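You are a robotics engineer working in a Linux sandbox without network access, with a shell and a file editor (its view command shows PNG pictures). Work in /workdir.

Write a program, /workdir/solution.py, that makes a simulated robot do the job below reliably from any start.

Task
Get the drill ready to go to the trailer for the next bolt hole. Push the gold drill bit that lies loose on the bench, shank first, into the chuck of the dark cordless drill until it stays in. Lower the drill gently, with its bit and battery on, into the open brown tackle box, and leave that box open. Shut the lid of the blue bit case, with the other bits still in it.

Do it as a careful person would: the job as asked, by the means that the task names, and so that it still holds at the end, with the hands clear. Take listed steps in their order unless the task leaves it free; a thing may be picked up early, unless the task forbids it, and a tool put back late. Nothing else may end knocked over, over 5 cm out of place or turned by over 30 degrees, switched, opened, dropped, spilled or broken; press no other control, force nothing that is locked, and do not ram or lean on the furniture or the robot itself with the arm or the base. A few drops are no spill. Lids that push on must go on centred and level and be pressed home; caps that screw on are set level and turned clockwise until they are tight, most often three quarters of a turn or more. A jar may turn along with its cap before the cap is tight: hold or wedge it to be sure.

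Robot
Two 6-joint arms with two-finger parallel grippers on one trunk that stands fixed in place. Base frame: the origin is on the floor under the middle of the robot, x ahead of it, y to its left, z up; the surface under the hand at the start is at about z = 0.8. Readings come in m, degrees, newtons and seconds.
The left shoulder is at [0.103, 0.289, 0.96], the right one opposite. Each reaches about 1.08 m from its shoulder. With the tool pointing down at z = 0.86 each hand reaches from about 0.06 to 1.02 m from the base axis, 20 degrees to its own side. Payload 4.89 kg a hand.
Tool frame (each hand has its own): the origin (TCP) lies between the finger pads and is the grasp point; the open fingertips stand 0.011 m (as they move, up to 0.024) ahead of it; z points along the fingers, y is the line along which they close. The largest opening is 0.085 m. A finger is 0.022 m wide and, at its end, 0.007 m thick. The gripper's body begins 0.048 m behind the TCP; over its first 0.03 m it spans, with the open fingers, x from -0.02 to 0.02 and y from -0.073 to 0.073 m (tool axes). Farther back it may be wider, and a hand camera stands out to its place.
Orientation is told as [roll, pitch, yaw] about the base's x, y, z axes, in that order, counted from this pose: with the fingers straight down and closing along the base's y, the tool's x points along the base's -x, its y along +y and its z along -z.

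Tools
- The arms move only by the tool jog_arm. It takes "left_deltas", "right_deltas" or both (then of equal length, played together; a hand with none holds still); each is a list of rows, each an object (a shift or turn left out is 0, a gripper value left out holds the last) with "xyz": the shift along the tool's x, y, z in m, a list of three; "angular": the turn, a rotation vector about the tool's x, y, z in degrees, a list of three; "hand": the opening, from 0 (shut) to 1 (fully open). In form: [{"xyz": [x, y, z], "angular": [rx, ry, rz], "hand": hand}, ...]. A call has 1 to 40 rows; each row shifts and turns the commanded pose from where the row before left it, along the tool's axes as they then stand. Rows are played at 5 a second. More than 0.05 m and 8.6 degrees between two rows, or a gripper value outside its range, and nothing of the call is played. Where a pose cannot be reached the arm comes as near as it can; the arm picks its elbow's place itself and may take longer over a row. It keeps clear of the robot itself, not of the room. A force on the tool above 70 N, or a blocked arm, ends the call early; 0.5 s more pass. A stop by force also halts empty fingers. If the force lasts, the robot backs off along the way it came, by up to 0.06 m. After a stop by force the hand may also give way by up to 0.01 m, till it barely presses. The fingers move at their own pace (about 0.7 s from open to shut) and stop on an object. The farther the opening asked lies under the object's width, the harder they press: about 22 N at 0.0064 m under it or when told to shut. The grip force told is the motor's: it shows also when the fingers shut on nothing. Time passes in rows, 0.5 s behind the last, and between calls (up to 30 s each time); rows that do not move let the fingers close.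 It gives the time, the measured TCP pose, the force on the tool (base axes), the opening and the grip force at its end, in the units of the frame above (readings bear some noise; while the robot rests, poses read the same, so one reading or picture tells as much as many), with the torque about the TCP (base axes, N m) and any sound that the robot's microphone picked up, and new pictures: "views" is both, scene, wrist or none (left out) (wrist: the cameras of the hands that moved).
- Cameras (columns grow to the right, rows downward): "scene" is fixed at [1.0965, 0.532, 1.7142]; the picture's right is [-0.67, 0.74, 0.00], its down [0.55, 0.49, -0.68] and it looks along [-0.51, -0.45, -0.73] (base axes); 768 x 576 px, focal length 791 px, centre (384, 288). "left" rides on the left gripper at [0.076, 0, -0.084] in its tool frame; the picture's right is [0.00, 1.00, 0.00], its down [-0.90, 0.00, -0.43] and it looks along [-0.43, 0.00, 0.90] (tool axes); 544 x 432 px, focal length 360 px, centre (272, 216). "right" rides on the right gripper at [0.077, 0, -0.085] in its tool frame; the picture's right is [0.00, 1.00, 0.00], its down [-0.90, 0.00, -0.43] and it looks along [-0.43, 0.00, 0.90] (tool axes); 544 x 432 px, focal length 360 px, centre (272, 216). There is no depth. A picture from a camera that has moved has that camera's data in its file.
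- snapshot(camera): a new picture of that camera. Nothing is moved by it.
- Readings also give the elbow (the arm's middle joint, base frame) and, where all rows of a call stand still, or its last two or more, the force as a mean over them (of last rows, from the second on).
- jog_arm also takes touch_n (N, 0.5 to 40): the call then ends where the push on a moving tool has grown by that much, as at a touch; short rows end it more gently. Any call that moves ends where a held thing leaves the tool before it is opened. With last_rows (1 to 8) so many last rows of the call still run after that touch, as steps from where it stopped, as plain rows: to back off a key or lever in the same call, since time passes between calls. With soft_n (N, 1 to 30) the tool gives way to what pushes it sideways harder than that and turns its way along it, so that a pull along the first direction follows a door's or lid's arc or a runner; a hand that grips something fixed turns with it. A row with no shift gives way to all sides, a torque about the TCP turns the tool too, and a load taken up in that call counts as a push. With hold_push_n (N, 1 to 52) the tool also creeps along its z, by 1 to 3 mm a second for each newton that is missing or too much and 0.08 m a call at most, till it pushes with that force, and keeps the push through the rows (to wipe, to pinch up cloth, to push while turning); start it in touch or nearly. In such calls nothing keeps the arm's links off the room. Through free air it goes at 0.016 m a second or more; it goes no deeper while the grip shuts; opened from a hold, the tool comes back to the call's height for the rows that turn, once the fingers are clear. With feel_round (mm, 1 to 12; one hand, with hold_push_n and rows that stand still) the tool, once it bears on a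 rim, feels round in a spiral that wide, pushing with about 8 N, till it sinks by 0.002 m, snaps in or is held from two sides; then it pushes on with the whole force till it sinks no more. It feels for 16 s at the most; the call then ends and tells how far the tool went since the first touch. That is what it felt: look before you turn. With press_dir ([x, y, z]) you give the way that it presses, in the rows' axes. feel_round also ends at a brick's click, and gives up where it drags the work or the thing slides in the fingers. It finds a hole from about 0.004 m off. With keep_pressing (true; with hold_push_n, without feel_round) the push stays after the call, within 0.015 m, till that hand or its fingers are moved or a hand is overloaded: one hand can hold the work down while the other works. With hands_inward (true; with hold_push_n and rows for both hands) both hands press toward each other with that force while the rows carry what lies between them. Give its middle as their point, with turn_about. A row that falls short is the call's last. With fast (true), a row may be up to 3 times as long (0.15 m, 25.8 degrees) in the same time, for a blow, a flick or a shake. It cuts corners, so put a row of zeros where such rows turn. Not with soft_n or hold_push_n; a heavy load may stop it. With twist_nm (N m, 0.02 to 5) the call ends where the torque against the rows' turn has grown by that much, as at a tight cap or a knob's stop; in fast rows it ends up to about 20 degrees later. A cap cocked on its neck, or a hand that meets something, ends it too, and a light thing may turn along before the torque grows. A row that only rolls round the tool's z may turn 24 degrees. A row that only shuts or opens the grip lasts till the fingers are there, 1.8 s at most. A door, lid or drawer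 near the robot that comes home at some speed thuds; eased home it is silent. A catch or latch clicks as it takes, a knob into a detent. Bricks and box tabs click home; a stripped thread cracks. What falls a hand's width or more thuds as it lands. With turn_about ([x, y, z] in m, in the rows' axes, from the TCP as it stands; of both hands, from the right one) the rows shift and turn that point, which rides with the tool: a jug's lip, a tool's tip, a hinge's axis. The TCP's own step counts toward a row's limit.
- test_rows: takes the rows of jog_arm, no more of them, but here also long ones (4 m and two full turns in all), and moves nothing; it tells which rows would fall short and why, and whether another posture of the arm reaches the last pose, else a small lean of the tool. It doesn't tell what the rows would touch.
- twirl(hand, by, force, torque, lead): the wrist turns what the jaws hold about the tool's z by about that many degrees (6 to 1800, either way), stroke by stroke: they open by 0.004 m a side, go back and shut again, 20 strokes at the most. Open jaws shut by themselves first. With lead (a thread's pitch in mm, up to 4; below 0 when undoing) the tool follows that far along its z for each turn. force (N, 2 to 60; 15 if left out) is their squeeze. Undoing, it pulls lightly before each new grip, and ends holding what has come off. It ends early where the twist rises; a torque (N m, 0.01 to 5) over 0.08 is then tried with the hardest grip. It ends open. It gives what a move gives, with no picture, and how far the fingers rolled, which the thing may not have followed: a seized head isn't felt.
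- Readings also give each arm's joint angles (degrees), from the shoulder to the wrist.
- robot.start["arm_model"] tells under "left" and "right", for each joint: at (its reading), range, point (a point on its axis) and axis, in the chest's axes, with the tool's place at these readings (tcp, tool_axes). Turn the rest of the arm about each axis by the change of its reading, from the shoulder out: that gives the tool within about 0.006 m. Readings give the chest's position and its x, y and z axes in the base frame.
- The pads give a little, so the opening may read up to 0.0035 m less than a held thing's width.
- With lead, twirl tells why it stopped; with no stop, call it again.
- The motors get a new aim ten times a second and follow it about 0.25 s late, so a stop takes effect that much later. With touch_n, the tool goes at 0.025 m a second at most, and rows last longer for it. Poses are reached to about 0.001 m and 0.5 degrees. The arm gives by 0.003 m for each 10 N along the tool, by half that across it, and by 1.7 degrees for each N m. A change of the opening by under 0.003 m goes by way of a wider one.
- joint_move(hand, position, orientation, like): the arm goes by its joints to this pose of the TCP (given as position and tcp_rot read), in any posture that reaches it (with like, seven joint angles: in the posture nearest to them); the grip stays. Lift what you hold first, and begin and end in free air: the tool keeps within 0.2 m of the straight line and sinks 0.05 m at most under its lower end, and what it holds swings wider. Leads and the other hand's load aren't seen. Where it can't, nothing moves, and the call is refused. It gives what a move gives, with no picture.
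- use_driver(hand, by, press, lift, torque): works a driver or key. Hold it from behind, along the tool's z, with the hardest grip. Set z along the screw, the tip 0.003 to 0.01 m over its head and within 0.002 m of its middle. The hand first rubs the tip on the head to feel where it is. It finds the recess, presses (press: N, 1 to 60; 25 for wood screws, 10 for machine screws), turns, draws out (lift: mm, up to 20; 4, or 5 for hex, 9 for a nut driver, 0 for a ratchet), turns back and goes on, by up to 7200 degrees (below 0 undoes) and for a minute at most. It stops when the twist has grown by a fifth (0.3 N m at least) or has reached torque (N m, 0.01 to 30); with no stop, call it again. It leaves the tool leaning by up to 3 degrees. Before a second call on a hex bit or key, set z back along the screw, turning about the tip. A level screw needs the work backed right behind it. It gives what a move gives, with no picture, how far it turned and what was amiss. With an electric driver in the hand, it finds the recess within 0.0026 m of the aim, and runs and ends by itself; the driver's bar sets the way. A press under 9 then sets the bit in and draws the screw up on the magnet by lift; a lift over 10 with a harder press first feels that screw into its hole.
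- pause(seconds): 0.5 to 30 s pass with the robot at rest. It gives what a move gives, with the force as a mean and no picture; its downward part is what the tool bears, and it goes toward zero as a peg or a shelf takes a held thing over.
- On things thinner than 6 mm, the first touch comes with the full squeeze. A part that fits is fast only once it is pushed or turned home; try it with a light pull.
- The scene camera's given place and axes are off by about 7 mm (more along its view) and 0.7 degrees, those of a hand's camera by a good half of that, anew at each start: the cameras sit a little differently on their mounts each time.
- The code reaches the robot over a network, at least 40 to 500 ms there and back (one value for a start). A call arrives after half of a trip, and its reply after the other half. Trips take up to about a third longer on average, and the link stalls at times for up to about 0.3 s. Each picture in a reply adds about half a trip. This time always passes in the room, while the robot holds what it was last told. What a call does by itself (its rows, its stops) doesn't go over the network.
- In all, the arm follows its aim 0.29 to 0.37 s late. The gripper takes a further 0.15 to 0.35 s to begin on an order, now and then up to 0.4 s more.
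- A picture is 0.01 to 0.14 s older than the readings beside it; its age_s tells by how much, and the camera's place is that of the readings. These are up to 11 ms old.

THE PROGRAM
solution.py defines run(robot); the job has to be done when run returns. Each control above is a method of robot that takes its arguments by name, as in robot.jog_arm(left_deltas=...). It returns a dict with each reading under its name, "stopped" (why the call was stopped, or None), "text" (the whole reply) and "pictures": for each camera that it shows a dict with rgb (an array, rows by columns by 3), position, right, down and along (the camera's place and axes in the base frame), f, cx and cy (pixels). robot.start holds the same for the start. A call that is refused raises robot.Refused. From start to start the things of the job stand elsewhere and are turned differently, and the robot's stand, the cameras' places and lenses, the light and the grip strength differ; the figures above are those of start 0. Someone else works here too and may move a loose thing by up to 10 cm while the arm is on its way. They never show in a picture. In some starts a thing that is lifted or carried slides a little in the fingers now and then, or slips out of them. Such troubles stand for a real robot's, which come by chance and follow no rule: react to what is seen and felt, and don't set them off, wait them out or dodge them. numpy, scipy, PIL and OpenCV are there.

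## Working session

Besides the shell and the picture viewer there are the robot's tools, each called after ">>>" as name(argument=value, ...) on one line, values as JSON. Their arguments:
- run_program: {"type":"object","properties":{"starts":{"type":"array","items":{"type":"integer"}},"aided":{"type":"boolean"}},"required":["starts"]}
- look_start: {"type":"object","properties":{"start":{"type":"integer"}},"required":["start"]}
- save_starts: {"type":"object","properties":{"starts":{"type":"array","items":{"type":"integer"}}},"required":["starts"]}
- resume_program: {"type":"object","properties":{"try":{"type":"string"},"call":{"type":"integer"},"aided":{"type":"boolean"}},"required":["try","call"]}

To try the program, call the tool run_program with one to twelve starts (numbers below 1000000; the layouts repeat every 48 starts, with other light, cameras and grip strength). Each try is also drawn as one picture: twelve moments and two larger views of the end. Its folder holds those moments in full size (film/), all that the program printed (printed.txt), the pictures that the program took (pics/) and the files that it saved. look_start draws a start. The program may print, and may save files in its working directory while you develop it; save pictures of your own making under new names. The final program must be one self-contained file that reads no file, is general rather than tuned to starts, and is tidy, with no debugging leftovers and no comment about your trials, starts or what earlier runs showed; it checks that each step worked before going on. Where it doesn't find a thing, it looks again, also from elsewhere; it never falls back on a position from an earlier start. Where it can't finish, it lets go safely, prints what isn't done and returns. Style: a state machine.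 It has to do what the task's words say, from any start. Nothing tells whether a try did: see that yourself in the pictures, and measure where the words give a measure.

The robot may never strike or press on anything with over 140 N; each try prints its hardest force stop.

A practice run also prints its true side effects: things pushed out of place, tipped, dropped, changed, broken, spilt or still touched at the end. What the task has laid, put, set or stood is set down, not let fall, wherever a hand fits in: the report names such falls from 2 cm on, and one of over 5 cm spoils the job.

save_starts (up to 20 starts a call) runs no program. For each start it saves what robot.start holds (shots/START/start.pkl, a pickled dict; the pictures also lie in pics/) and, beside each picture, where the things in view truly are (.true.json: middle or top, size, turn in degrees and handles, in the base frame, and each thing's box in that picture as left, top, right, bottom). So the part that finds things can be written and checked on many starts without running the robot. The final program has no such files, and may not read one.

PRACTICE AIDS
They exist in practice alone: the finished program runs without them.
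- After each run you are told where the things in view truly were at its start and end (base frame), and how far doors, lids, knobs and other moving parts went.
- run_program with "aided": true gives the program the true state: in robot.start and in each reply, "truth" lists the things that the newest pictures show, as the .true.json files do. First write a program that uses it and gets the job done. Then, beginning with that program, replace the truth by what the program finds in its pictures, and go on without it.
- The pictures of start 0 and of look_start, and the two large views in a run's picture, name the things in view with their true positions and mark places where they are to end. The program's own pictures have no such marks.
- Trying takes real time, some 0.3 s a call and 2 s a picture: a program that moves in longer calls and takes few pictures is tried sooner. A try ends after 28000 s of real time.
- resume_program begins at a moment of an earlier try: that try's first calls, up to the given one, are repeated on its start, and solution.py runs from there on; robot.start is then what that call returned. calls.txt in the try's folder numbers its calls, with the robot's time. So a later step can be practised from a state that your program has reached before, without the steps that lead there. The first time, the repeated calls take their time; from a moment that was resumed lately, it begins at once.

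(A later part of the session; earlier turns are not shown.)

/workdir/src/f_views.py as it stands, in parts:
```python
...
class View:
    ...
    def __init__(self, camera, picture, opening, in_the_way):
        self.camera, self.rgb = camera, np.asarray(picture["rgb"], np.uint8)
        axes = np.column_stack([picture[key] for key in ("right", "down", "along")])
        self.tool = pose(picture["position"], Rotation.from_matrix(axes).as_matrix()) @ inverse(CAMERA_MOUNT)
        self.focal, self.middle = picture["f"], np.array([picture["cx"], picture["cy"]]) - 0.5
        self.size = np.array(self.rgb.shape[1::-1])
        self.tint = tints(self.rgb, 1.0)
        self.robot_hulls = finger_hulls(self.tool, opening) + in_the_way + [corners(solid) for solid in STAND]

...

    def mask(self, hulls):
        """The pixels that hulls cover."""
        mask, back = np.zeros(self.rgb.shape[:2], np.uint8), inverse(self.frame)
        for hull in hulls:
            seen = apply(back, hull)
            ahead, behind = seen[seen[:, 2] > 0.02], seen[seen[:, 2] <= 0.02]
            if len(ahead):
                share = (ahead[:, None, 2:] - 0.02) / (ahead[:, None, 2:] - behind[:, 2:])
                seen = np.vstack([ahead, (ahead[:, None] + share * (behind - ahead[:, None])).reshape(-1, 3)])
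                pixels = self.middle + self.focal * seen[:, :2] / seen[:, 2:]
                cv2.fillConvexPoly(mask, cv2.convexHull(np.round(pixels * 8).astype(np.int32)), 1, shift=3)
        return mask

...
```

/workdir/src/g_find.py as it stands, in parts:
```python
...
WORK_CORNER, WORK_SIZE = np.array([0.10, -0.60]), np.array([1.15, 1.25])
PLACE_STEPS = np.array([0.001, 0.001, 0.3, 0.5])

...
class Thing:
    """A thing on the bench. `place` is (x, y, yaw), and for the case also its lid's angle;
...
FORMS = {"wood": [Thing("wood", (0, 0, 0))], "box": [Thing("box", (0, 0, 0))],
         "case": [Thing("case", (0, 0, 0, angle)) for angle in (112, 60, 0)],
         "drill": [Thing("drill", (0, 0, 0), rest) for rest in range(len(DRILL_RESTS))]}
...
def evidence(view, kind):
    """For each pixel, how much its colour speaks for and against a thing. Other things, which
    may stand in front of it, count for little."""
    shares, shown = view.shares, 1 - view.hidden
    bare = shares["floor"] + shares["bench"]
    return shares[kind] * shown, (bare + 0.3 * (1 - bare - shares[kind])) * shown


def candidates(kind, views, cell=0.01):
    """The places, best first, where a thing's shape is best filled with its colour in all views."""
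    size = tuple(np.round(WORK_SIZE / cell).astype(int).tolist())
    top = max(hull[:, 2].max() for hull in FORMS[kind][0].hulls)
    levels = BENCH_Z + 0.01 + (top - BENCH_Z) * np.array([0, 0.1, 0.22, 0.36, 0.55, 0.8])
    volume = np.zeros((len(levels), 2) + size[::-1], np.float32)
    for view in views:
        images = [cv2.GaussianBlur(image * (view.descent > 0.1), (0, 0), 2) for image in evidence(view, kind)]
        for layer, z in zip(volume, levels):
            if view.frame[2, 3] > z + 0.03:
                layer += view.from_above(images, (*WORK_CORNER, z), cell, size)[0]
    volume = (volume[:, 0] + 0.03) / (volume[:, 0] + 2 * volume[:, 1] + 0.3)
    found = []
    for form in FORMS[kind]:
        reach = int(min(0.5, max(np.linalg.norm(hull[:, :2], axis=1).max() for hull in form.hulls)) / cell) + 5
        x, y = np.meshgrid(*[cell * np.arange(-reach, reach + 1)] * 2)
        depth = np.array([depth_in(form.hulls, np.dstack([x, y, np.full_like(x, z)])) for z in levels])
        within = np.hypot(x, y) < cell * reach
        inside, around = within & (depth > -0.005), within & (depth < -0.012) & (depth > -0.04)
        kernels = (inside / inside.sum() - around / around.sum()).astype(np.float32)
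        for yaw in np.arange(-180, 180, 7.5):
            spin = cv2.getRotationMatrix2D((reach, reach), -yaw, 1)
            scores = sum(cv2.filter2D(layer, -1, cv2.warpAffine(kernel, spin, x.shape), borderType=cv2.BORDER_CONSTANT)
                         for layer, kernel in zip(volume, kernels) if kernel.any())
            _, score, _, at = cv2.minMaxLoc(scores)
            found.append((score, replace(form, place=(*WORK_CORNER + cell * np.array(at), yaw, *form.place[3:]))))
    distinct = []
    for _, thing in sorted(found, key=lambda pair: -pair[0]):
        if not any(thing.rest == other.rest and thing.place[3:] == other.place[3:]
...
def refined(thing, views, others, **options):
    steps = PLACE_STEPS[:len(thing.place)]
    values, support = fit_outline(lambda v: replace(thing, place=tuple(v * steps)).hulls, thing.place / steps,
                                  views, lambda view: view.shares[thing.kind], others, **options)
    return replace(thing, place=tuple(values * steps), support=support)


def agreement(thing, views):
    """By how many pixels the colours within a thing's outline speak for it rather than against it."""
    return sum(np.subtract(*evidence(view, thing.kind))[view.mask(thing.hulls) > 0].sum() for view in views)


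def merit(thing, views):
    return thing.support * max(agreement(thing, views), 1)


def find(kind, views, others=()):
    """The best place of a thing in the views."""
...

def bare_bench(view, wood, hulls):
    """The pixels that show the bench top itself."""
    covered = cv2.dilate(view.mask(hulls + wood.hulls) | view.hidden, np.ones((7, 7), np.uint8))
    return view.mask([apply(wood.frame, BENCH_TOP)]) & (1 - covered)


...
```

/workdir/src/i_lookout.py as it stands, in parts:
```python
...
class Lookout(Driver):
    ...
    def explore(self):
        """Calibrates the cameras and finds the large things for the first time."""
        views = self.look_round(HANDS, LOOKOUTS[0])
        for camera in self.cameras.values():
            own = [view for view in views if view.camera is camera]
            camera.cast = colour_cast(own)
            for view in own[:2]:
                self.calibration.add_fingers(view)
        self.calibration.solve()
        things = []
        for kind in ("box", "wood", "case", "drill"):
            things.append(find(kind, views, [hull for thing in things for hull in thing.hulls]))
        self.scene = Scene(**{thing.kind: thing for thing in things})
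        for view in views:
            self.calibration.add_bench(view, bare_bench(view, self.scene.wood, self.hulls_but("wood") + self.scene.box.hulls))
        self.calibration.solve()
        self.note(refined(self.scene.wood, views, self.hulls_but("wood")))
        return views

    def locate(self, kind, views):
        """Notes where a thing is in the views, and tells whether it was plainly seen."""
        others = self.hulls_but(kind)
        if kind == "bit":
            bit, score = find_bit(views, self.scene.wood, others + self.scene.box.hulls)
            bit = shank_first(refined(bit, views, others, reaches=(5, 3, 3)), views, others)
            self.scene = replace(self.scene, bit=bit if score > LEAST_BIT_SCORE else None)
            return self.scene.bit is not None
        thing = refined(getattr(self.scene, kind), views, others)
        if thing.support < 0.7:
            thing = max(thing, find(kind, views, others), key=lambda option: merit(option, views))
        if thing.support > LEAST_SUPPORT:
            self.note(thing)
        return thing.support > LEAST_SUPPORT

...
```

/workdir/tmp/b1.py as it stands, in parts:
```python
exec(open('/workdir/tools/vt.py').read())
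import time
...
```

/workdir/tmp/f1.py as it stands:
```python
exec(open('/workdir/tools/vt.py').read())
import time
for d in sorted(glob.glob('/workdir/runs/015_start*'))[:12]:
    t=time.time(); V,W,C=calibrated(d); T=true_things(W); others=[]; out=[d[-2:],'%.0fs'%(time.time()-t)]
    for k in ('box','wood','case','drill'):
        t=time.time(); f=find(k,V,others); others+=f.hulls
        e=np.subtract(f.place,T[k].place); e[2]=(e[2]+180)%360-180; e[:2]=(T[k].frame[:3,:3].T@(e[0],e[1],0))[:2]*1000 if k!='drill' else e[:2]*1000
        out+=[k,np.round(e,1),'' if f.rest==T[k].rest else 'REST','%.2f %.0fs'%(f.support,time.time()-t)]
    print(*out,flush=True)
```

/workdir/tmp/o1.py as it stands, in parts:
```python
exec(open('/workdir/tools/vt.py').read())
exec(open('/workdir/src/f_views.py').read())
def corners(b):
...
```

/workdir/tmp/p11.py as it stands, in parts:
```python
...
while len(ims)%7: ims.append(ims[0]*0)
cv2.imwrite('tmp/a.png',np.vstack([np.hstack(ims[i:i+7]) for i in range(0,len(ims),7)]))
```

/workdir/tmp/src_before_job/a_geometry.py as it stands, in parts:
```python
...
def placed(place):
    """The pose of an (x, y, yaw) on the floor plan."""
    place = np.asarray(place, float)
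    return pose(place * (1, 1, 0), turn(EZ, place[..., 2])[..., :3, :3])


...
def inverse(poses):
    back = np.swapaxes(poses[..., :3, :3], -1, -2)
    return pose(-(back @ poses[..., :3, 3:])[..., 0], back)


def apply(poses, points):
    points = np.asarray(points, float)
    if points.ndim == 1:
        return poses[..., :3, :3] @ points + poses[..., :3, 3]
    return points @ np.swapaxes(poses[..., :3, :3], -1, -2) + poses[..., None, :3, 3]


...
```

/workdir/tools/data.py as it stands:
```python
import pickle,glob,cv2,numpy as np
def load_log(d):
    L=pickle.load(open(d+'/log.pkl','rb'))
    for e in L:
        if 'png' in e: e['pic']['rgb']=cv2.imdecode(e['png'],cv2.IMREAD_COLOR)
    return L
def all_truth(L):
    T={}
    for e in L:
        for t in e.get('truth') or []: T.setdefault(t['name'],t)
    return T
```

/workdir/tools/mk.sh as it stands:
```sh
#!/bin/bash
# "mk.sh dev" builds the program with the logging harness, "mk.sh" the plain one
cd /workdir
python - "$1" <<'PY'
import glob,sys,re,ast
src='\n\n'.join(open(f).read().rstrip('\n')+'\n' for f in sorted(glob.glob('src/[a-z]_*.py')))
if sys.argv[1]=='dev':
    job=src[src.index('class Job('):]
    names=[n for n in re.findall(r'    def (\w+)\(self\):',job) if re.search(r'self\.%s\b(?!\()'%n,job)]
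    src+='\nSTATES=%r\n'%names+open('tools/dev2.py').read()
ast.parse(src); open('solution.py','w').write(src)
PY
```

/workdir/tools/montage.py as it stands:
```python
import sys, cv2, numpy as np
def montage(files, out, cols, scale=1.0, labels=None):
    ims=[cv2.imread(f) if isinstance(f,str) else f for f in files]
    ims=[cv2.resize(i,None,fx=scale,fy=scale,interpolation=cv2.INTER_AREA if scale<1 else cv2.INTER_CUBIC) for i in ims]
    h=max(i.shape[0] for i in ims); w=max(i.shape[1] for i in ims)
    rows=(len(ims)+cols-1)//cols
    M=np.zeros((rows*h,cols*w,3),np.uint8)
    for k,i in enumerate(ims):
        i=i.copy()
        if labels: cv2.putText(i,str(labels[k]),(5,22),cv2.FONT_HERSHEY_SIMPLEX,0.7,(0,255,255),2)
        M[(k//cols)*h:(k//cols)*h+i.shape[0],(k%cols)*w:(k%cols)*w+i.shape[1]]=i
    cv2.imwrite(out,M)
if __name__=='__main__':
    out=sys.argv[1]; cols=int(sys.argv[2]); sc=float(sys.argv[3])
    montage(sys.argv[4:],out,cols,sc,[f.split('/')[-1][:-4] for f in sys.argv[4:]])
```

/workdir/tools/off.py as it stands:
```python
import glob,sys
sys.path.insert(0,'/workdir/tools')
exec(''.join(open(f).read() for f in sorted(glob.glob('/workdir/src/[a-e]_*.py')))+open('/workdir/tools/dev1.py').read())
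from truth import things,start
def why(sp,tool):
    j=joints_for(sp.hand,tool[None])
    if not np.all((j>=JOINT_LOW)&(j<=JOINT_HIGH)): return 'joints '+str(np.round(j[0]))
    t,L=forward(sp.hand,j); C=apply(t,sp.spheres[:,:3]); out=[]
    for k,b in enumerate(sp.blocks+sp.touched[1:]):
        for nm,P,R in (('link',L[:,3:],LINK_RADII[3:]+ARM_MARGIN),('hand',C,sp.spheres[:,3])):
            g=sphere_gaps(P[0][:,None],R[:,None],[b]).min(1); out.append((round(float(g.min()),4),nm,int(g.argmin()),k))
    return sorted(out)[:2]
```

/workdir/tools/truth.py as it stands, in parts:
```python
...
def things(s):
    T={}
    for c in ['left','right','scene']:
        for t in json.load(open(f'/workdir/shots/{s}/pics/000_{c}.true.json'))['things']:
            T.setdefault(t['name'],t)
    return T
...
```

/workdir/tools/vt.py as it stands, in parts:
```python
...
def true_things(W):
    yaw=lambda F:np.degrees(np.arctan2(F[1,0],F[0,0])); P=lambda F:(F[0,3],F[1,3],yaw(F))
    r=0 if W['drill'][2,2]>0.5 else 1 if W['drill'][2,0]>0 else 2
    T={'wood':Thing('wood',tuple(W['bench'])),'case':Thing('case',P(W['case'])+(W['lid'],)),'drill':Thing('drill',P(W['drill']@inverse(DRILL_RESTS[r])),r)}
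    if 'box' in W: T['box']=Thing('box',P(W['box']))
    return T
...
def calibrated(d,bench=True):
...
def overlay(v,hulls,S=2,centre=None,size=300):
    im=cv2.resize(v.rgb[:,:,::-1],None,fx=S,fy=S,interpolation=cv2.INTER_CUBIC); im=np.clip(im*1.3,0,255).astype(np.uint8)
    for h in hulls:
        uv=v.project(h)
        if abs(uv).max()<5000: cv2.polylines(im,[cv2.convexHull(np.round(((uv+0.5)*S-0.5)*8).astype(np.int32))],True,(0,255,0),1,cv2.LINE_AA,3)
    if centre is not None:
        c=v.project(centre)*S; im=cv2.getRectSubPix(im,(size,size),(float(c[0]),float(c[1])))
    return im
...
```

```bash
cd /workdir; cat > tmp/f3.py <<'EOF'
exec(open('/workdir/tools/vt.py').read())
ims=[]
for s,k in ((49,'box'),(54,'wood'),(59,'drill')):
    V,W,C=calibrated('/workdir/runs/015_start%d'%s); T=true_things(W)
    others=[h for kk in ('box','wood','case')[:('box','wood','case','drill').index(k)] for h in T[kk].hulls]
    print(s,k,'true',np.array(T[k].place),T[k].rest)
    for c in candidates(k,V)[:6]+[T[k]]:
        r=refined(c,V,others); print('  ',c.rest,np.array(c.place),np.array(r.place),'%.2f'%r.support,int(agreement(r,V)))
    f=find(k,V,others)
    for v in V[2:6]: ims.append(cv2.resize(overlay(v,f.hulls,1),None,fx=0.75,fy=0.75))
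montage(ims,'tmp/a.png',4)
EOF
python tmp/f3.py
```

```text
49 box true [  0.75  -0.1  -43.  ] 0
   0 [  0.83  -0.2  -52.5 ] [  0.84  -0.19 -43.93] 0.20 58786
   0 [ 0.91 -0.11 45.  ] [ 0.9  -0.12 47.61] 0.12 42630
   0 [  0.9   -0.12 -22.5 ] [  0.9   -0.12 -22.79] 0.08 49646
   0 [ 0.95 -0.11 75.  ] [ 0.95 -0.1  77.26] 0.10 33331
   0 [ 0.94 -0.12 15.  ] [ 0.93 -0.12 14.32] 0.09 45644
   0 [  0.92  -0.13 -67.5 ] [  0.91  -0.13 -69.57] 0.09 53051
   0 [  0.75  -0.1  -43.  ] [  0.75  -0.1  -42.93] 0.86 127949
54 wood true [ 0.24  0.09 45.  ] 0
   0 [   0.75    0.64 -135.  ] [   0.76    0.64 -135.06] 0.57 60756
   0 [ 0.39  0.24 45.  ] [ 0.39  0.24 44.95] 0.64 52725
   0 [ 0.5   0.31 52.5 ] [ 0.49  0.34 44.91] 0.74 40879
   0 [ 0.23  0.15 37.5 ] [ 0.24  0.09 44.76] 0.75 66205
   0 [0.57 0.61 0.  ] [0.58 0.6  0.45] 0.10 -8291
   0 [ 0.23 -0.01 75.  ] [ 0.24  0.03 74.11] 0.10 -17786
   0 [ 0.24  0.09 45.  ] [ 0.24  0.09 44.87] 0.67 65835
59 drill true [   0.92    0.09 -126.16] 0
   3 [  1.01   0.47 120.  ] [  1.     0.48 132.68] 0.48 6344
   0 [  1.07   0.5  -60.  ] [  1.05   0.49 -61.12] 0.50 6766
   3 [  0.9    0.41 -67.5 ] [  0.91   0.42 -69.59] 0.49 8297
   3 [ 1.02  0.44 90.  ] [ 1.02  0.44 89.84] 0.44 7017
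   3 [  0.99   0.5  150.  ] [  1.     0.48 137.55] 0.45 5978
   3 [  0.92   0.38 -37.5 ] [  0.92   0.4  -43.6 ] 0.51 8040
   0 [   0.92    0.09 -126.16] [   0.92    0.09 -126.96] 0.82 9773
```

View /workdir/tmp/a.png

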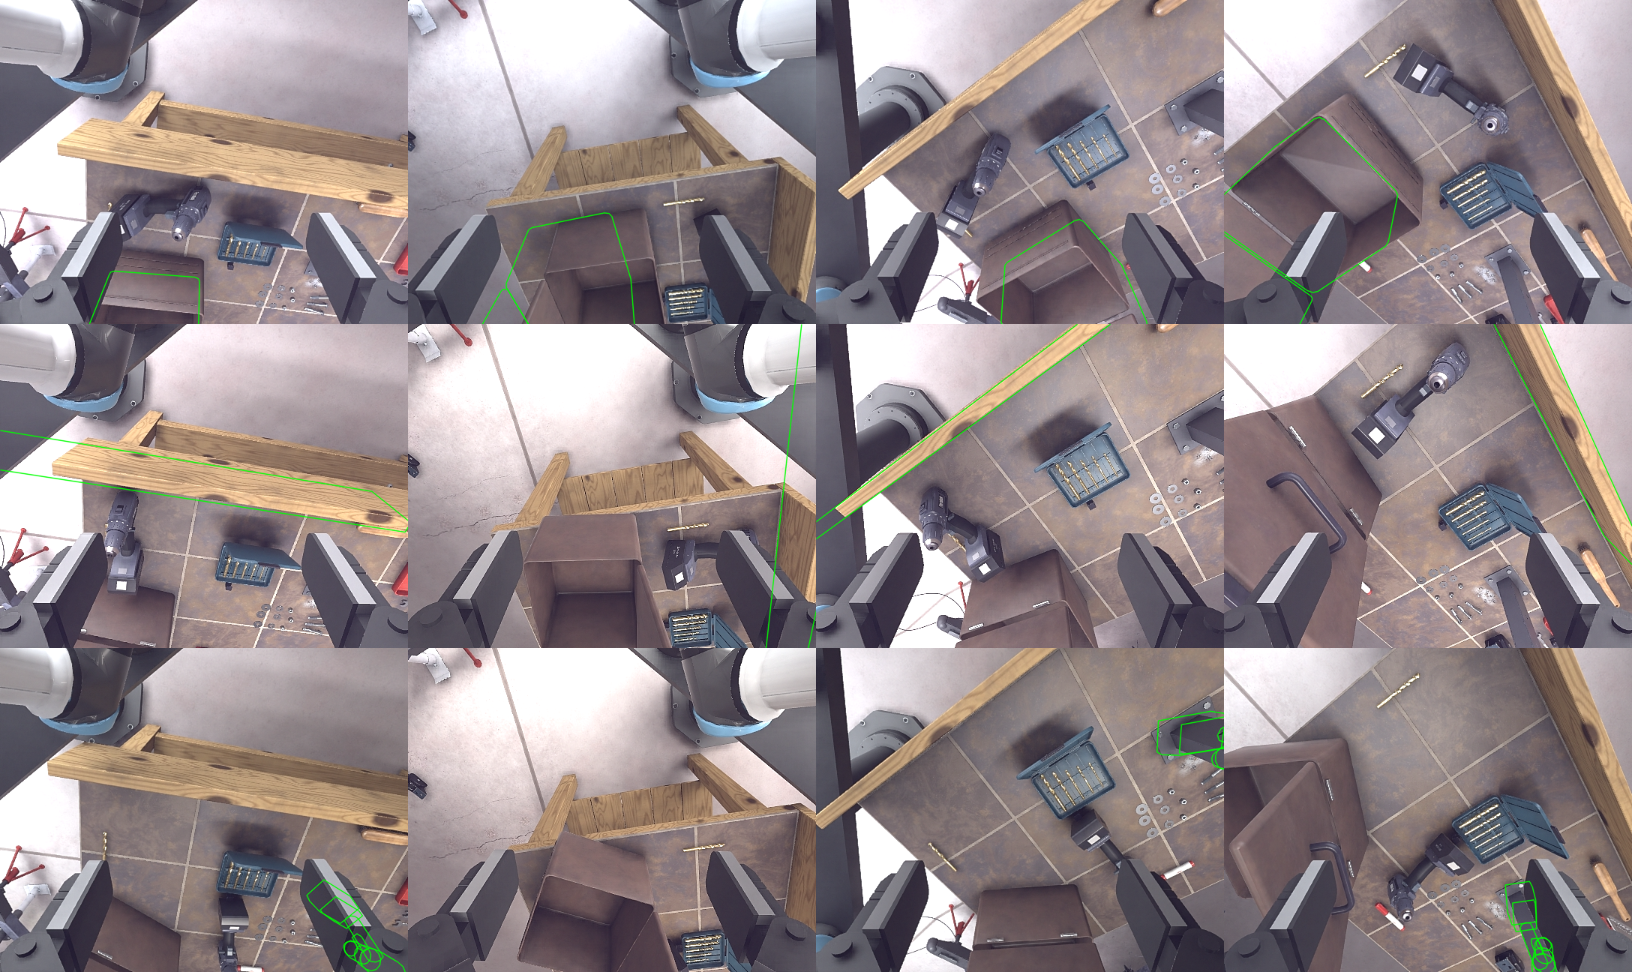

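```bash
cd /workdir; python - <<'EOF'
def sub(f,a,b,n=1):
    s=open(f).read(); assert a in s,(f,a); open(f,'w').write(s.replace(a,b,n))
g='/workdir/src/g_find.py'
sub(g,'''def candidates(kind, views, cell=0.01):
    """The places, best first, where a thing's shape is best filled with its colour in all views."""
''','''def candidates(kind, views, wood, cell=0.01):
    """The places, best first, where a thing's shape is best filled with its colour in all views;
    once the bench is known, only those on its working end."""
''')
sub(g,'''    found = []
    for form in FORMS[kind]:
''','''    if wood is not None:
        cells = np.pad(WORK_CORNER + cell * np.indices(size).T, ((0, 0), (0, 0), (0, 1)))
        volume *= np.all(np.abs(apply(inverse(wood.frame), cells)[..., :2] - WORKING_END[0]) < WORKING_END[1], axis=-1)
    found = []
    for form in FORMS[kind]:
''')
sub(g,"for yaw in np.arange(-180, 180, 7.5):","for yaw in np.arange(-180, 180, 7.5) if wood else np.arange(-90, 90, 3.0):")
sub(g,"PLACE_STEPS =","WORKING_END = ((0.25, -0.45), (0.40, 0.45))\nPLACE_STEPS =")
s=open(g).read()
a=s.index('def agreement'); b=s.index('def bare_bench')
s=s[:a]+'''def find(kind, views, wood=None, others=(), hints=()):
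    """The place of a thing whose outline best holds its colour and lies on edges in the views."""
    balances = [cv2.resize(np.subtract(*evidence(view, kind)), None, fx=0.25, fy=0.25, interpolation=cv2.INTER_AREA)
                for view in views]

    def filling(thing):
        hulls = thing.hulls
        return sum(balance[view.mask(hulls, 4) > 0].sum() for view, balance in zip(views, balances))

    def best_filled(thing):
        best = (filling(thing), thing)
        for step in ((0.04, 0.04, 12), (0.02, 0.02, 6), (0.01, 0.01, 3)):
            moves = np.vstack([np.diag(step), -np.diag(step)])
            moves[:, :2] = moves[:, :2] @ placed(thing.place[:3])[:2, :2].T
            for _ in range(12):
                near = [replace(thing, place=(*(best[1].place[:3] + move), *thing.place[3:])) for move in moves]
                better = max([best] + [(filling(other), other) for other in near], key=lambda pair: pair[0])
                if better is best:
                    break
                best = better
        return best[1]

    rough = candidates(kind, views, wood)[:4]
    if kind in ("box", "wood"):
        rough = [best_filled(thing) for thing in rough]
    if kind == "box":
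        x, y, yaw = max(rough, key=filling).place
        rough += [best_filled(Thing(kind, (x, y, yaw + quarter))) for quarter in (90, 180, 270)]
    options = [refined(thing, views, others) for thing in sorted(rough, key=filling)[-4:]] + list(hints)
    return max(options, key=lambda thing: thing.support * max(filling(thing), 1))


'''+s[b:]
open(g,'w').write(s)
f='/workdir/src/f_views.py'
sub(f,'''    def mask(self, hulls):
        """The pixels that hulls cover."""
        mask, back = np.zeros(self.rgb.shape[:2], np.uint8), inverse(self.frame)''','''    def mask(self, hulls, shrink=1):
        """The pixels that hulls cover, in the picture shrunk by a factor."""
        mask, back = np.zeros(self.size[::-1] // shrink, np.uint8), inverse(self.frame)''')
sub(f,"pixels = self.middle + self.focal * seen[:, :2] / seen[:, 2:]\n","pixels = (self.middle + 0.5 + self.focal * seen[:, :2] / seen[:, 2:]) / shrink - 0.5\n")
l='/workdir/src/i_lookout.py'
sub(l,'''        things = []
        for kind in ("box", "wood", "case", "drill"):
            things.append(find(kind, views, [hull for thing in things for hull in thing.hulls]))
''','''        things = [find("wood", views)]
        for kind in ("box", "case", "drill"):
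            things.append(find(kind, views, things[0], [hull for thing in things for hull in thing.hulls]))
''')
sub(l,'''thing = max(thing, find(kind, views, others), key=lambda option: merit(option, views))''','''thing = find(kind, views, self.scene.wood, others, [thing])''')
sub('/workdir/tmp/f1.py',"for k in ('box','wood','case','drill'):","wood=None\n    for k in ('wood','box','case','drill'):")
sub('/workdir/tmp/f1.py',"f=find(k,V,others); others+=f.hulls","f=find(k,V[2:],wood,others); others+=f.hulls; wood=wood or f")
EOF
timeout 570 python tmp/f1.py
```

```text
49 3s wood [-0.3 -0.  -0.1]  0.60 2s box [1.2 0.2 0.1]  0.90 2s case [-0.4 -0.3  0.4  0.8]  0.93 2s drill [1.7 3.1 0.3]  0.84 3s
52 3s wood [0.1 0.  0.1]  0.57 2s box [ 0.9  0.4 -0.4]  0.81 2s case [-1.2  0.7  0.2  0.3]  0.89 3s drill [-0.8  1.9 -0.1]  0.85 5s
53 4s wood [-1.8  0.1 -0.1]  0.67 3s box [0.2 2.2 0.5]  0.77 2s case [-0.7 -2.   0.4  0.4]  0.94 3s drill [1.8 1.1 0.3]  0.86 5s
54 3s wood [-1.8  0.8 -0.1]  0.57 3s box [ 1.6 -0.2  0.4]  0.86 3s case [-1.  -1.   0.4  0.8]  0.95 3s drill [-1.9  1.9  0.1]  0.88 5s
55 4s wood [-3.3  0.2  0.1]  0.56 3s box [0.9 1.4 0.2]  0.89 2s case [-2.5 -2.1  0.2  0.1]  0.94 3s drill [-1.2  2.7  0.2]  0.85 5s
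56 4s wood [-1.6 -0.2 -0.1]  0.65 3s box [3.2 0.1 0.7]  0.87 3s case [-1.  -0.1  0.3  0.4]  0.95 3s drill [ 0.9  1.  -0.1]  0.79 4s
57 4s wood [-87.6   6.8  -0.5]  0.64 3s box [ 1.6 -0.8 -0.5]  0.88 3s case [-1.4  0.2  0.2  0.7]  0.96 3s drill [-0.4  3.9 -0.7]  0.85 4s
58 3s wood [-0.8 -0.1 -0.1]  0.67 3s box [ 1.4 -1.5  0.5]  0.82 3s case [-0.3 -0.3  0.7  0.8]  0.95 3s drill [-1.2  0.9 -0.5]  0.90 4s
59 3s wood [-220.8   -4.3    0.5]  0.68 3s box [ 2.  -0.8 -0.1]  0.77 3s case [ 54.  -84.3  89.9 -50.8]  0.43 3s drill [-741.  -278.5  -44.6] REST 0.31 5s
73 3s wood [ 0.7  2.6 -0.4]  0.70 3s box [1.4 0.5 0.3]  0.71 2s case [-1.   0.   0.7  0.8]  0.94 3s drill [-1.1 -2.4  0.6]  0.85 4s
76 3s wood [-5.  -1.2  0.4]  0.62 3s box [ 1.9 -1.2  0.6]  0.78 2s case [-0.4  0.4  0.   0.7]  0.98 3s drill [-2.  -1.6  0.3]  0.85 4s
78 3s wood [-0.2 -0.   0. ]  0.59 3s box [ 1.4 -0.1  0.3]  0.92 2s case [-0.6  1.3  0.4  0.6]  0.95 2s drill [-0.3  0.4 -0.1]  0.82 3s
```

```bash
cd /workdir; cat > tmp/f3.py <<'EOF'
exec(open('/workdir/tools/vt.py').read())
ims=[]
for s,k in ((57,'wood'),(59,'wood')):
    V,W,C=calibrated('/workdir/runs/015_start%d'%s); T=true_things(W); V=V[2:]
    print(s,k,'true',np.array(T[k].place),T[k].rest)
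    for c in candidates(k,V,None)[:6]+[T[k]]:
        r=refined(c,V,[]); print('  ',c.rest,np.array(c.place),np.array(r.place),'%.2f'%r.support,int(sum(np.subtract(*evidence(v,k))[v.mask(r.hulls)>0].sum() for v in V)))
    f=find(k,V)
    for v in V[:4]: ims.append(cv2.resize(overlay(v,f.hulls,1),None,fx=0.75,fy=0.75))
    for v in V[:4]:
        e=evidence(v,k); ims.append(cv2.resize((np.dstack([e[1],e[0],e[0]])*255).astype(np.uint8),None,fx=0.75,fy=0.75))
montage(ims,'tmp/a.png',4)
EOF
python tmp/f3.py
```

```text
57 wood true [ 0.21  0.12 45.  ] 0
   0 [ 0.2   0.12 45.  ] [ 0.2   0.11 45.23] 0.63 43165
   0 [0.55 0.61 0.  ] [0.56 0.6  0.25] 0.18 3017
   0 [ 0.1  -0.06 54.  ] [ 0.09 -0.05 51.37] 0.24 28127
   0 [ 0.1  0.1 36. ] [ 0.14  0.06 44.6 ] 0.70 43218
   0 [0.34 0.57 6.  ] [0.34 0.56 6.09] 0.12 -1024
   0 [ 0.34  0.48 18.  ] [ 0.34  0.47 19.97] 0.14 -135
   0 [ 0.21  0.12 45.  ] [ 0.2   0.11 45.3 ] 0.63 43200
59 wood true [ 0.21  0.12 45.  ] 0
   0 [ 0.2   0.12 45.  ] [ 0.2   0.11 45.13] 0.61 45212
   0 [0.54 0.61 0.  ] [ 0.55  0.6  -0.1 ] 0.16 3572
   0 [ 0.1  -0.06 54.  ] [ 0.1  -0.06 51.82] 0.25 29956
   0 [ 0.1  0.1 36. ] [ 0.14  0.06 44.96] 0.61 45202
   0 [0.44 0.58 6.  ] [0.44 0.57 6.47] 0.12 2310
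   0 [ 0.13 -0.17 72.  ] [ 0.12 -0.16 70.52] 0.07 -14635
   0 [ 0.21  0.12 45.  ] [ 0.2   0.11 45.11] 0.59 45192
```

View /workdir/tmp/a.png

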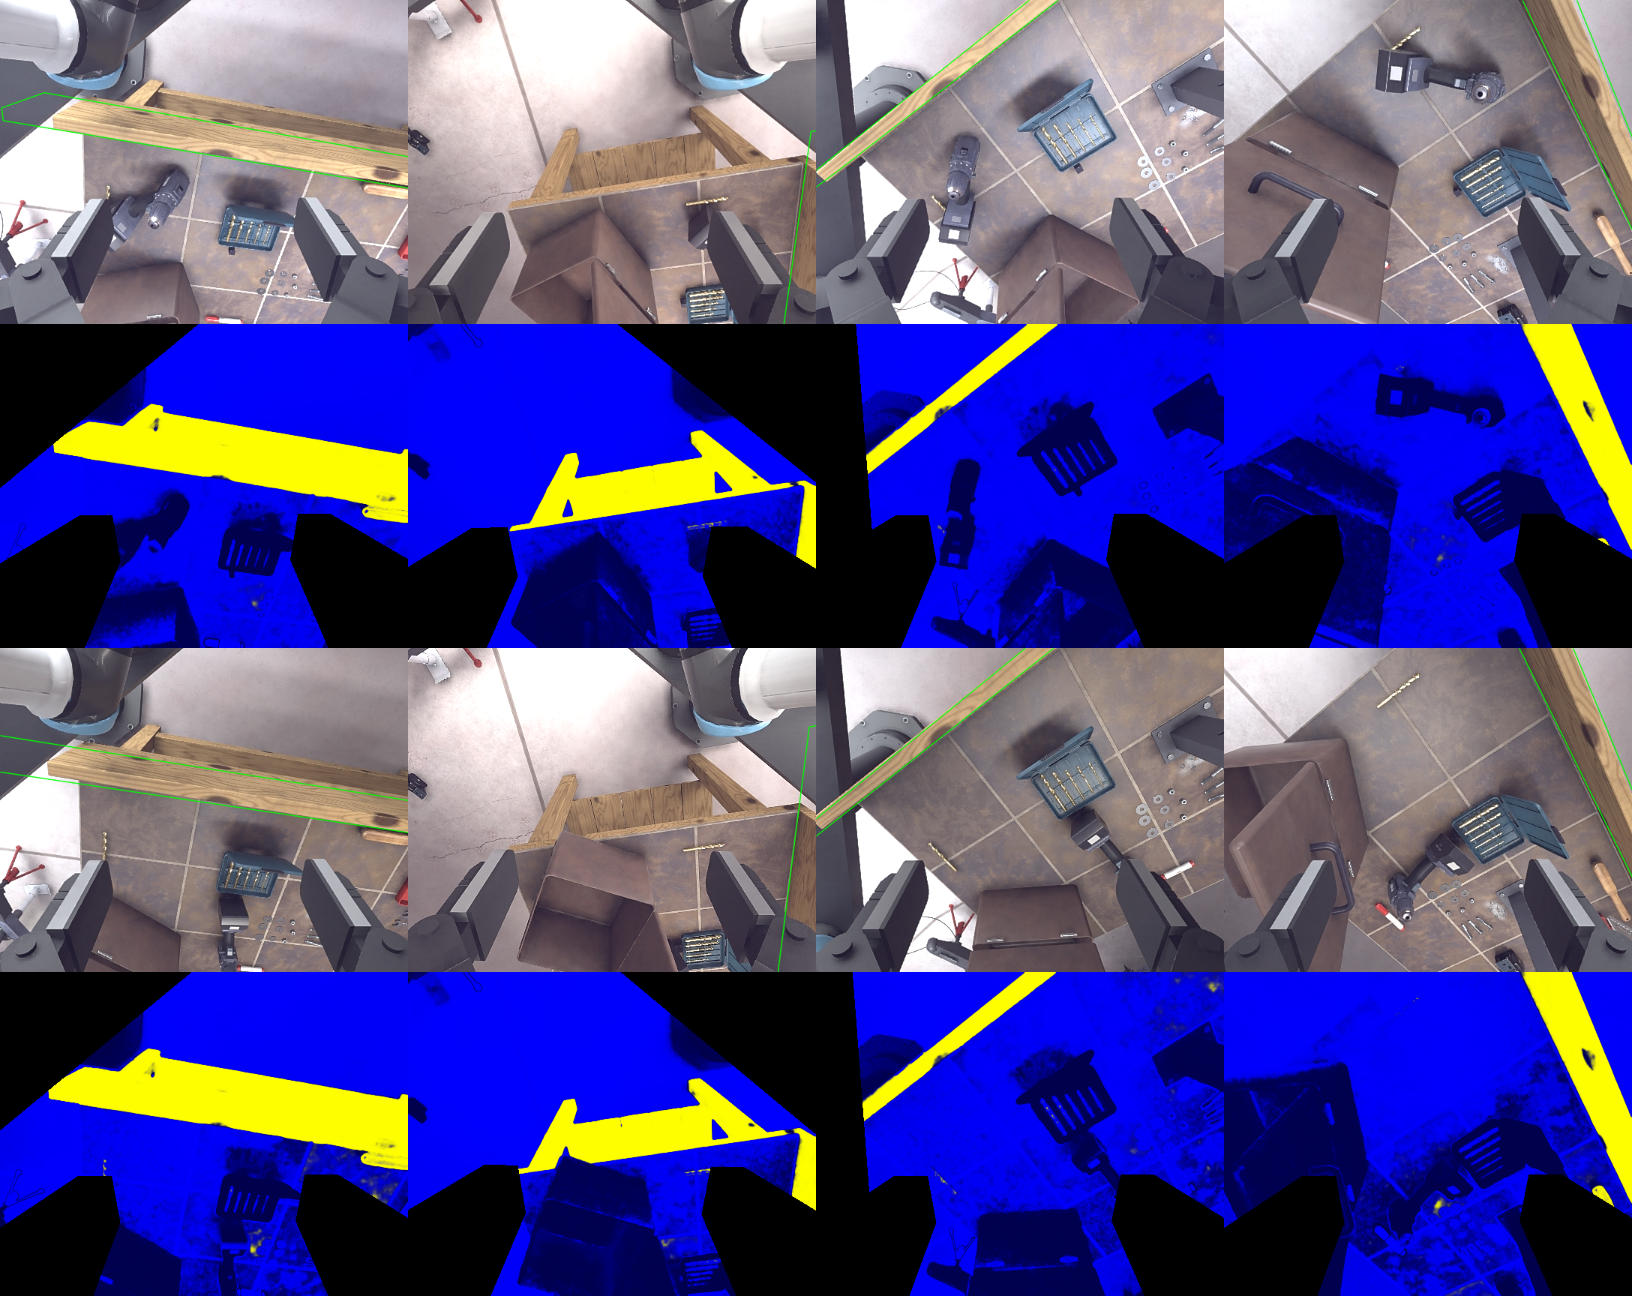

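```bash
cd /workdir; sed -i 's/ + in_the_way + \[corners(solid) for solid in STAND\]/ + in_the_way/' src/f_views.py; grep -n in_the_way src/f_views.py; timeout 570 python tmp/f1.py; tools/mk.sh dev
```

```text
76:    def __init__(self, camera, picture, opening, in_the_way):
83:        self.robot_hulls = finger_hulls(self.tool, opening) + in_the_way
49 4s wood [-0.9 -0.2 -0.1]  0.61 3s box [1.  0.2 0.1]  0.90 3s case [-0.5 -0.3  0.4  0.8]  0.93 4s drill [1.7 3.1 0.3]  0.83 6s
52 5s wood [0.2 0.1 0. ]  0.57 3s box [ 0.9  0.4 -0.4]  0.81 3s case [-1.2  0.7  0.2  0.3]  0.89 4s drill [-0.8  1.9 -0.1]  0.85 6s
53 4s wood [-1.2  0.6 -0.2]  0.71 3s box [0.2 2.2 0.5]  0.77 2s case [-0.7 -2.   0.4  0.4]  0.94 3s drill [1.8 1.1 0.3]  0.86 5s
54 4s wood [-1.3  1.3 -0.2]  0.60 3s box [ 1.6 -0.1  0.4]  0.86 3s case [-1.  -1.   0.4  0.8]  0.95 3s drill [-2.   1.9  0.1]  0.88 5s
55 4s wood [-0.1  3.3 -0.2]  0.62 4s box [0.9 1.4 0.2]  0.89 3s case [-2.5 -2.1  0.2  0.1]  0.94 3s drill [-1.1  2.7  0.1]  0.85 5s
56 4s wood [-0.9  0.3 -0.1]  0.67 3s box [3.2 0.1 0.7]  0.87 3s case [-1.  -0.1  0.3  0.4]  0.95 3s drill [ 0.9  1.  -0.1]  0.79 5s
57 4s wood [ 2.6  4.8 -0.3]  0.70 3s box [ 1.6 -0.8 -0.5]  0.88 3s case [-1.4  0.3  0.2  0.7]  0.96 3s drill [-0.4  3.9 -0.7]  0.84 5s
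58 4s wood [-0.3  0.5 -0.1]  0.73 3s box [ 1.4 -1.5  0.5]  0.82 3s case [-0.3 -0.3  0.7  0.8]  0.95 3s drill [-1.2  0.9 -0.5]  0.91 5s
59 4s wood [-2.8  0.5  0.1]  0.65 3s box [ 2.  -0.8 -0.1]  0.77 3s case [-1.8 -0.6  0.3  0.8]  0.96 3s drill [ 0.4 -0.8 -1. ]  0.82 5s
73 4s wood [ 0.4  2.4 -0.4]  0.71 3s box [1.4 0.5 0.3]  0.72 3s case [-1.   0.1  0.7  0.8]  0.94 3s drill [-1.1 -2.3  0.6]  0.85 5s
76 4s wood [-3.4  0.2  0.2]  0.67 3s box [ 1.9 -1.2  0.6]  0.78 3s case [-0.4  0.4  0.   0.7]  0.98 3s drill [-2.  -1.6  0.3]  0.85 5s
78 4s wood [-0.2  0.   0. ]  0.58 3s box [ 1.4 -0.1  0.3]  0.92 3s case [-0.6  1.3  0.4  0.6]  0.95 3s drill [-0.3  0.4 -0.1]  0.82 5s
```

>>> run_program(starts=[2], aided=true)

```text
start 2: the program ran to its end; ended at 725 s after 326 calls; force stops 0; side effects: none; picture: runs/018_start2/film.png
truly, at the start (base frame, m): drill chuck middle [0.611, 0.008, 0.948], turned to -0.0 degrees (shut 0.0, open 360.0); black cordless drill middle [0.643, 0.02, 0.86], turned 111.0 degrees; blue bit case lid middle [0.702, 0.316, 0.888], turned to 112.0 degrees (shut 0.0, open 112.0); drill speed switch middle [0.557, -0.012, 0.891], slid to 0.0 (shut 0.0, open 0.01); drill clutch ring middle [0.6, 0.004, 0.913], turned to 0.0 degrees (shut 0.0, open 120.0); drill trigger middle [0.642, 0.02, 0.886], slid to -0.0 (shut 0.0, open 0.008); drill direction switch middle [0.618, 0.016, 0.873], slid to 0.005 (shut -0.005, open 0.005); large drill bit middle [0.47, -0.045, 0.805], turned -135.0 degrees; thickest drill bit middle [0.736, 0.203, 0.809], turned -135.0 degrees; thick drill bit middle [0.759, 0.219, 0.808], turned -135.0 degrees; brown tackle box middle [0.828, -0.241, 0.895], turned -41.0 degrees; drill battery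 middle [0.761, 0.065, 0.864], turned 111.0 degrees; blue bit case middle [0.776, 0.243, 0.811], turned -135.0 degrees; medium drill bit middle [0.785, 0.233, 0.807], turned -135.0 degrees; thin drill bit middle [0.807, 0.251, 0.806], turned -135.0 degrees; tackle box lid middle [0.932, -0.332, 1.136], turned to 98.0 degrees (shut 0.0, open 98.0)
truly, at the end (base frame, m): drill chuck middle [0.822, -0.313, 0.952], turned to 0.2 degrees (shut 0.0, open 360.0); black cordless drill middle [0.825, -0.279, 0.864], turned 175.0 degrees; blue bit case lid middle [0.78, 0.238, 0.826], turned to -0.0 degrees (shut 0.0, open 112.0)
truly, parts that move: drill chuck turns from 0 (shut) to 360 (open) degrees: -0 at the start, -0.1 to 0.2 on the way, 0.2 at the end; blue bit case lid turns from 0 (shut) to 112 (open) degrees: 112 at the start, -0 to 112 on the way, -0 at the end; drill speed switch slides from 0 (shut) to 10 (open) mm: 0 at the start, 0 to 0 on the way, 0 at the end; drill clutch ring turns from 0 (shut) to 120 (open) degrees: 0 at the start, 0 to 0 on the way, 0 at the end; drill trigger slides from 0 (shut) to 8 (open) mm: -0 at the start, -0 to -0 on the way, -0 at the end; drill direction switch slides from -5 (shut) to 5 (open) mm: 5 at the start, 5 to 5 on the way, 5 at the end; tackle box lid turns from 0 (shut) to 98 (open) degrees: 98 at the start, 98 to 98 on the way, 98 at the end; blue bit case latch slides from 0 (shut) to 22 (open) mm: 0 at the start, 0 to 0 on the way, 0 at the end
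0.1  0.8  1.4] sup 1.00
      air drill 2 [-0.6 -3.7  1.8] [-0. -0. -0.] sup 0.54
      air bit 2 [ 0.2 -0.   0.4] [ 0.  -0.4  1.5] sup 1.00
      air drill 2 [-1.3 -3.   0.1] [ 0.  0. -0.] sup 0.58
   [155] stop: stopped in row 16 (right hand): the force on the tool changed by as much as was asked; the commanded pose now 
      box [ 0.09 -1.36] -0.3 | case [-2.59  0.91] lid 112.5/112.0 | drill0 [ 1.3  1.8 -0.6] [-0.   0.1  0. ] | bit [-1.21  0.94  1.53] | sup 0.61 0.85 0.94 0.81 0.87 cpu 1
[155] t=338 press_bit
   [160] heard: snap
      box [ 0.09 -1.36] -0.3 | case [-2.59  0.91] lid 112.5/112.0 | drill0 [ 0.6  2.5 -0.8] [-0.   0.1  0.3] | sup 0.61 0.85 0.94 0.81 cpu 0
[169] t=365 survey
      box [-0.09 -1.39] -0.3 | case [-2.02  0.92] lid 112.6/112.0 | drill0 [ 0.8  2.6 -0.9] [-0.   0.1  0.2] | sup 0.61 0.84 0.95 0.78 cpu 4
[199] t=425 decide
      box [-0.09 -1.39] -0.3 | case [-2.02  0.92] lid 112.6/112.0 | drill0 [ 0.8  2.6 -0.9] [-0.   0.1  0.2] | sup 0.61 0.84 0.95 0.78 cpu 3
[201] t=429 take_drill
      box [-0.09 -1.39] -0.3 | case [-2.02  0.92] lid 112.6/112.0 | drill0 [ 0.4  2.1 -0.5] [-0.1 -0.1  0.1] | sup 0.61 0.84 0.95 0.82 cpu 2
[217] t=469 carry_drill
      air drill 3 [ 3.  -2.  -0.7] [ 0.3  0.3 -1.6] sup 0.74
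      box [-0.09 -1.39] -0.3 | case [-2.02  0.92] lid 112.6/112.0 | drill0 [ 3.7  0.6 -0.5] [ 0.7  0.1 -1.7] | sup 0.61 0.84 0.95 0.82 cpu 4
[236] t=515 set_drill_down
   [241] stop: stopped in row 10 (right hand): the force on the tool changed by as much as was asked; the commanded pose now 
      box [-0.09 -1.39] -0.3 | case [-2.02  0.92] lid 112.6/112.0 | drill0 [ 1.6  1.9 -4.9] [0.2 0.  0. ] | sup 0.61 0.84 0.95 0.00 cpu 0
[250] t=558 survey
      box [-0.15 -1.45] -0.2 | case [-2.59  0.89] lid 112.5/112.0 | drill0 [ 1.6  1.9 -4.9] [0.2 0.  0. ] | sup 0.61 0.84 0.94 0.00 cpu 3
[278] t=612 decide
      box [-0.15 -1.45] -0.2 | case [-2.59  0.89] lid 112.5/112.0 | drill0 [ 1.6  1.9 -4.9] [0.2 0.  0. ] | sup 0.61 0.84 0.94 0.00 cpu 0
[279] t=615 shut_case
   [291] heard: thud
   [293] stop: stopped in row 9 (left hand): the force on the tool changed by as much as was asked; the commanded pose now li
      box [ 0.03 -1.31] -0.2 | case [-0.01 -0.81] lid -0.7/-0.0 | drill0 [ 1.6  1.9 -4.9] [0.2 0.  0. ] | sup 0.61 0.85 0.95 0.00 cpu 8
[324] t=717 decide
      box [ 0.03 -1.31] -0.2 | case [-0.01 -0.81] lid -0.7/-0.0 | drill0 [ 1.6  1.9 -4.9] [0.2 0.  0. ] | sup 0.61 0.85 0.95 0.00 cpu 0
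The job is done.
calls 326 setbacks 0 t 725
```

```bash
cd /workdir; head -c 3500 runs/018_start2/printed.txt; sed -n 275,297p runs/018_start2/calls.txt | cut -c1-200
```

```text
[0] t=0 get_ready
       cpu 0
[4] t=8 survey
      box [ 0.47 -1.29] -0.2 | case [-2.85  0.35] lid 112.6/112.0 | drill0 [ 0.4  3.4 -1.1] [0.3 0.3 0.1] | bit [-1.03 -1.13 -0.5 ] | sup 0.61 0.86 0.95 0.85 1.00 cpu 26
[32] t=60 decide
      box [ 0.47 -1.29] -0.2 | case [-2.85  0.35] lid 112.6/112.0 | drill0 [ 0.4  3.4 -1.1] [0.3 0.3 0.1] | bit [-1.03 -1.13 -0.5 ] | sup 0.61 0.86 0.95 0.85 1.00 cpu 4
[33] t=86 take_drill
      box [ 0.47 -1.29] -0.2 | case [-2.85  0.35] lid 112.6/112.0 | drill0 [ 0.7  3.3 -1.5] [ 0.  -0.1 -0. ] | bit [-1.03 -1.13 -0.5 ] | sup 0.61 0.86 0.95 0.85 1.00 cpu 1
[51] t=128 carry_drill
      air drill 3 [-1.1 -2.2  1.6] [ 0.4 -0.2  0.1] sup 0.75
      box [ 0.47 -1.29] -0.2 | case [-2.85  0.35] lid 112.6/112.0 | drill0 [-1.5  0.   1.4] [ 0.2 -0.   0.3] | bit [-1.03 -1.13 -0.5 ] | sup 0.61 0.86 0.95 0.85 1.00 cpu 2
[67] t=164 set_drill_down
   [69] stop: stopped in row 8 (left hand): the force on the tool changed by as much as was asked; the commanded pose now li
      box [ 0.47 -1.29] -0.2 | case [-2.85  0.35] lid 112.6/112.0 | drill0 [ 0.1  2.6 -0.9] [-0.  -0.  -0.3] | bit [-1.03 -1.13 -0.5 ] | sup 0.61 0.86 0.95 0.00 1.00 cpu 0
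[78] t=193 survey
      box [ 0.09 -1.36] -0.3 | case [-2.59  0.91] lid 112.5/112.0 | drill0 [ 1.3  1.8 -0.6] [-0.   0.1  0. ] | bit [-0.17 -1.72 -0.5 ] | sup 0.61 0.85 0.94 0.81 1.00 cpu 6
[106] t=245 decide
      box [ 0.09 -1.36] -0.3 | case [-2.59  0.91] lid 112.5/112.0 | drill0 [ 1.3  1.8 -0.6] [-0.   0.1  0. ] | bit [-0.17 -1.72 -0.5 ] | sup 0.61 0.85 0.94 0.81 1.00 cpu 3
[108] t=253 pick_bit
      box [ 0.09 -1.36] -0.3 | case [-2.59  0.91] lid 112.5/112.0 | drill0 [ 1.3  1.8 -0.6] [-0.   0.1  0. ] | bit [-1.91  2.15 -0.3 ] | sup 0.61 0.85 0.94 0.81 0.87 cpu 1
[130] t=297 present_bit
      box [ 0.09 -1.36] -0.3 | case [-2.59  0.91] lid 112.5/112.0 | drill0 [ 1.3  1.8 -0.6] [-0.   0.1  0. ] | bit [-1.34  1.28  2.2 ] | sup 0.61 0.85 0.94 0.81 0.87 cpu 1
[137] t=310 insert_bit
      air bit 2 [-0.9 -0.6 -1. ] [-0.1  0.8  1.4] sup 1.00
      air drill 2 [-0.6 -3.7  1.8] [-0. -0. -0.] sup 0.54
      air bit 2 [ 0.2 -0.   0.4] [ 0.  -0.4  1.5] sup 1.00
      air drill 2 [-1.3 -3.   0.1] [ 0.  0. -0.] sup 0.58
   [155] stop: stopped in row 16 (right hand): the force on the tool changed by as much as was asked; the commanded pose now 
      box [ 0.09 -1.36] -0.3 | case [-2.59  0.91] lid 112.5/112.0 | drill0 [ 1.3  1.8 -0.6] [-0.   0.1  0. ] | bit [-1.21  0.94  1.53] | sup 0.61 0.85 0.94 0.81 0.87 cpu 1
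[155] t=338 press_bit
   [160] heard: snap
      box [ 0.09 -1.36] -0.3 | case [-2.59  0.91] lid 112.5/112.0 | drill0 [ 0.6  2.5 -0.8] [-0.   0.1  0.3] | sup 0.61 0.85 0.94 0.81 cpu 0
[169] t=365 survey
      box [-0.09 -1.39] -0.3 | case [-2.02  0.92] lid 112.6/112.0 | drill0 [ 0.8  2.6 -0.9] [-0.   0.1  0.2] | sup 0.61 0.84 0.95 0.78 cpu 4
[199] t=425 decide
      box [-0.09 -1.39] -0.3 | case [-2.02  0.92] lid 112.6/112.0 | drill0 [ 0.8  2.6 -0.9] [-0.   0.1  0.2] | sup 0.61 0.84 0.95 0.78 cpu 3
[201] t=429 take_drill
      box [-0.09 -1.39] -0.3 | case [-2.02  0.92] lid 112.6/112.0 | drill0 [ 0.4  2.1 -0.5] [-0.1 -0.1  0.1] | sup 0.61 0.84 0.95 0.82 cpu 2
[217] t=469 carry_drill
      air drill 3 [ 3.  -2.  -0.7] [ 0.3  0.3 -1.6] sup 0.74
      box [-0.09 -1.39] -0.3 | case [-2.02  0.92] lid 112.6/112.0 | drill0 [ 3.7  0.6 -0.5] [ 0.7  0.1 -1.7] | sup 0.61 0.84 0.95 0.82 cpu 4
[236] t=515 set_drill_down
   [241] stop: stopped in row 10 (right hand): the force on the tool changed by 275 606.2 s pause
276 606.4 s snapshot
277 609.5 s jog_arm
278 612.4 s jog_arm
279 614.8 s jog_arm
280 617.1 s jog_arm
281 620.1 s jog_arm
282 623.4 s jog_arm
283 626.7 s jog_arm
284 627.9 s pause
285 628.1 s snapshot
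286 629.5 s pause
287 629.7 s snapshot
288 633.5 s jog_arm
289 636.7 s jog_arm
290 644.1 s jog_arm
291 648.0 s jog_arm
292 651.9 s jog_arm
293 654.4 s jog_arm
294 657.7 s jog_arm
295 660.9 s jog_arm
296 663.1 s jog_arm
297 665.8 s jog_arm
```

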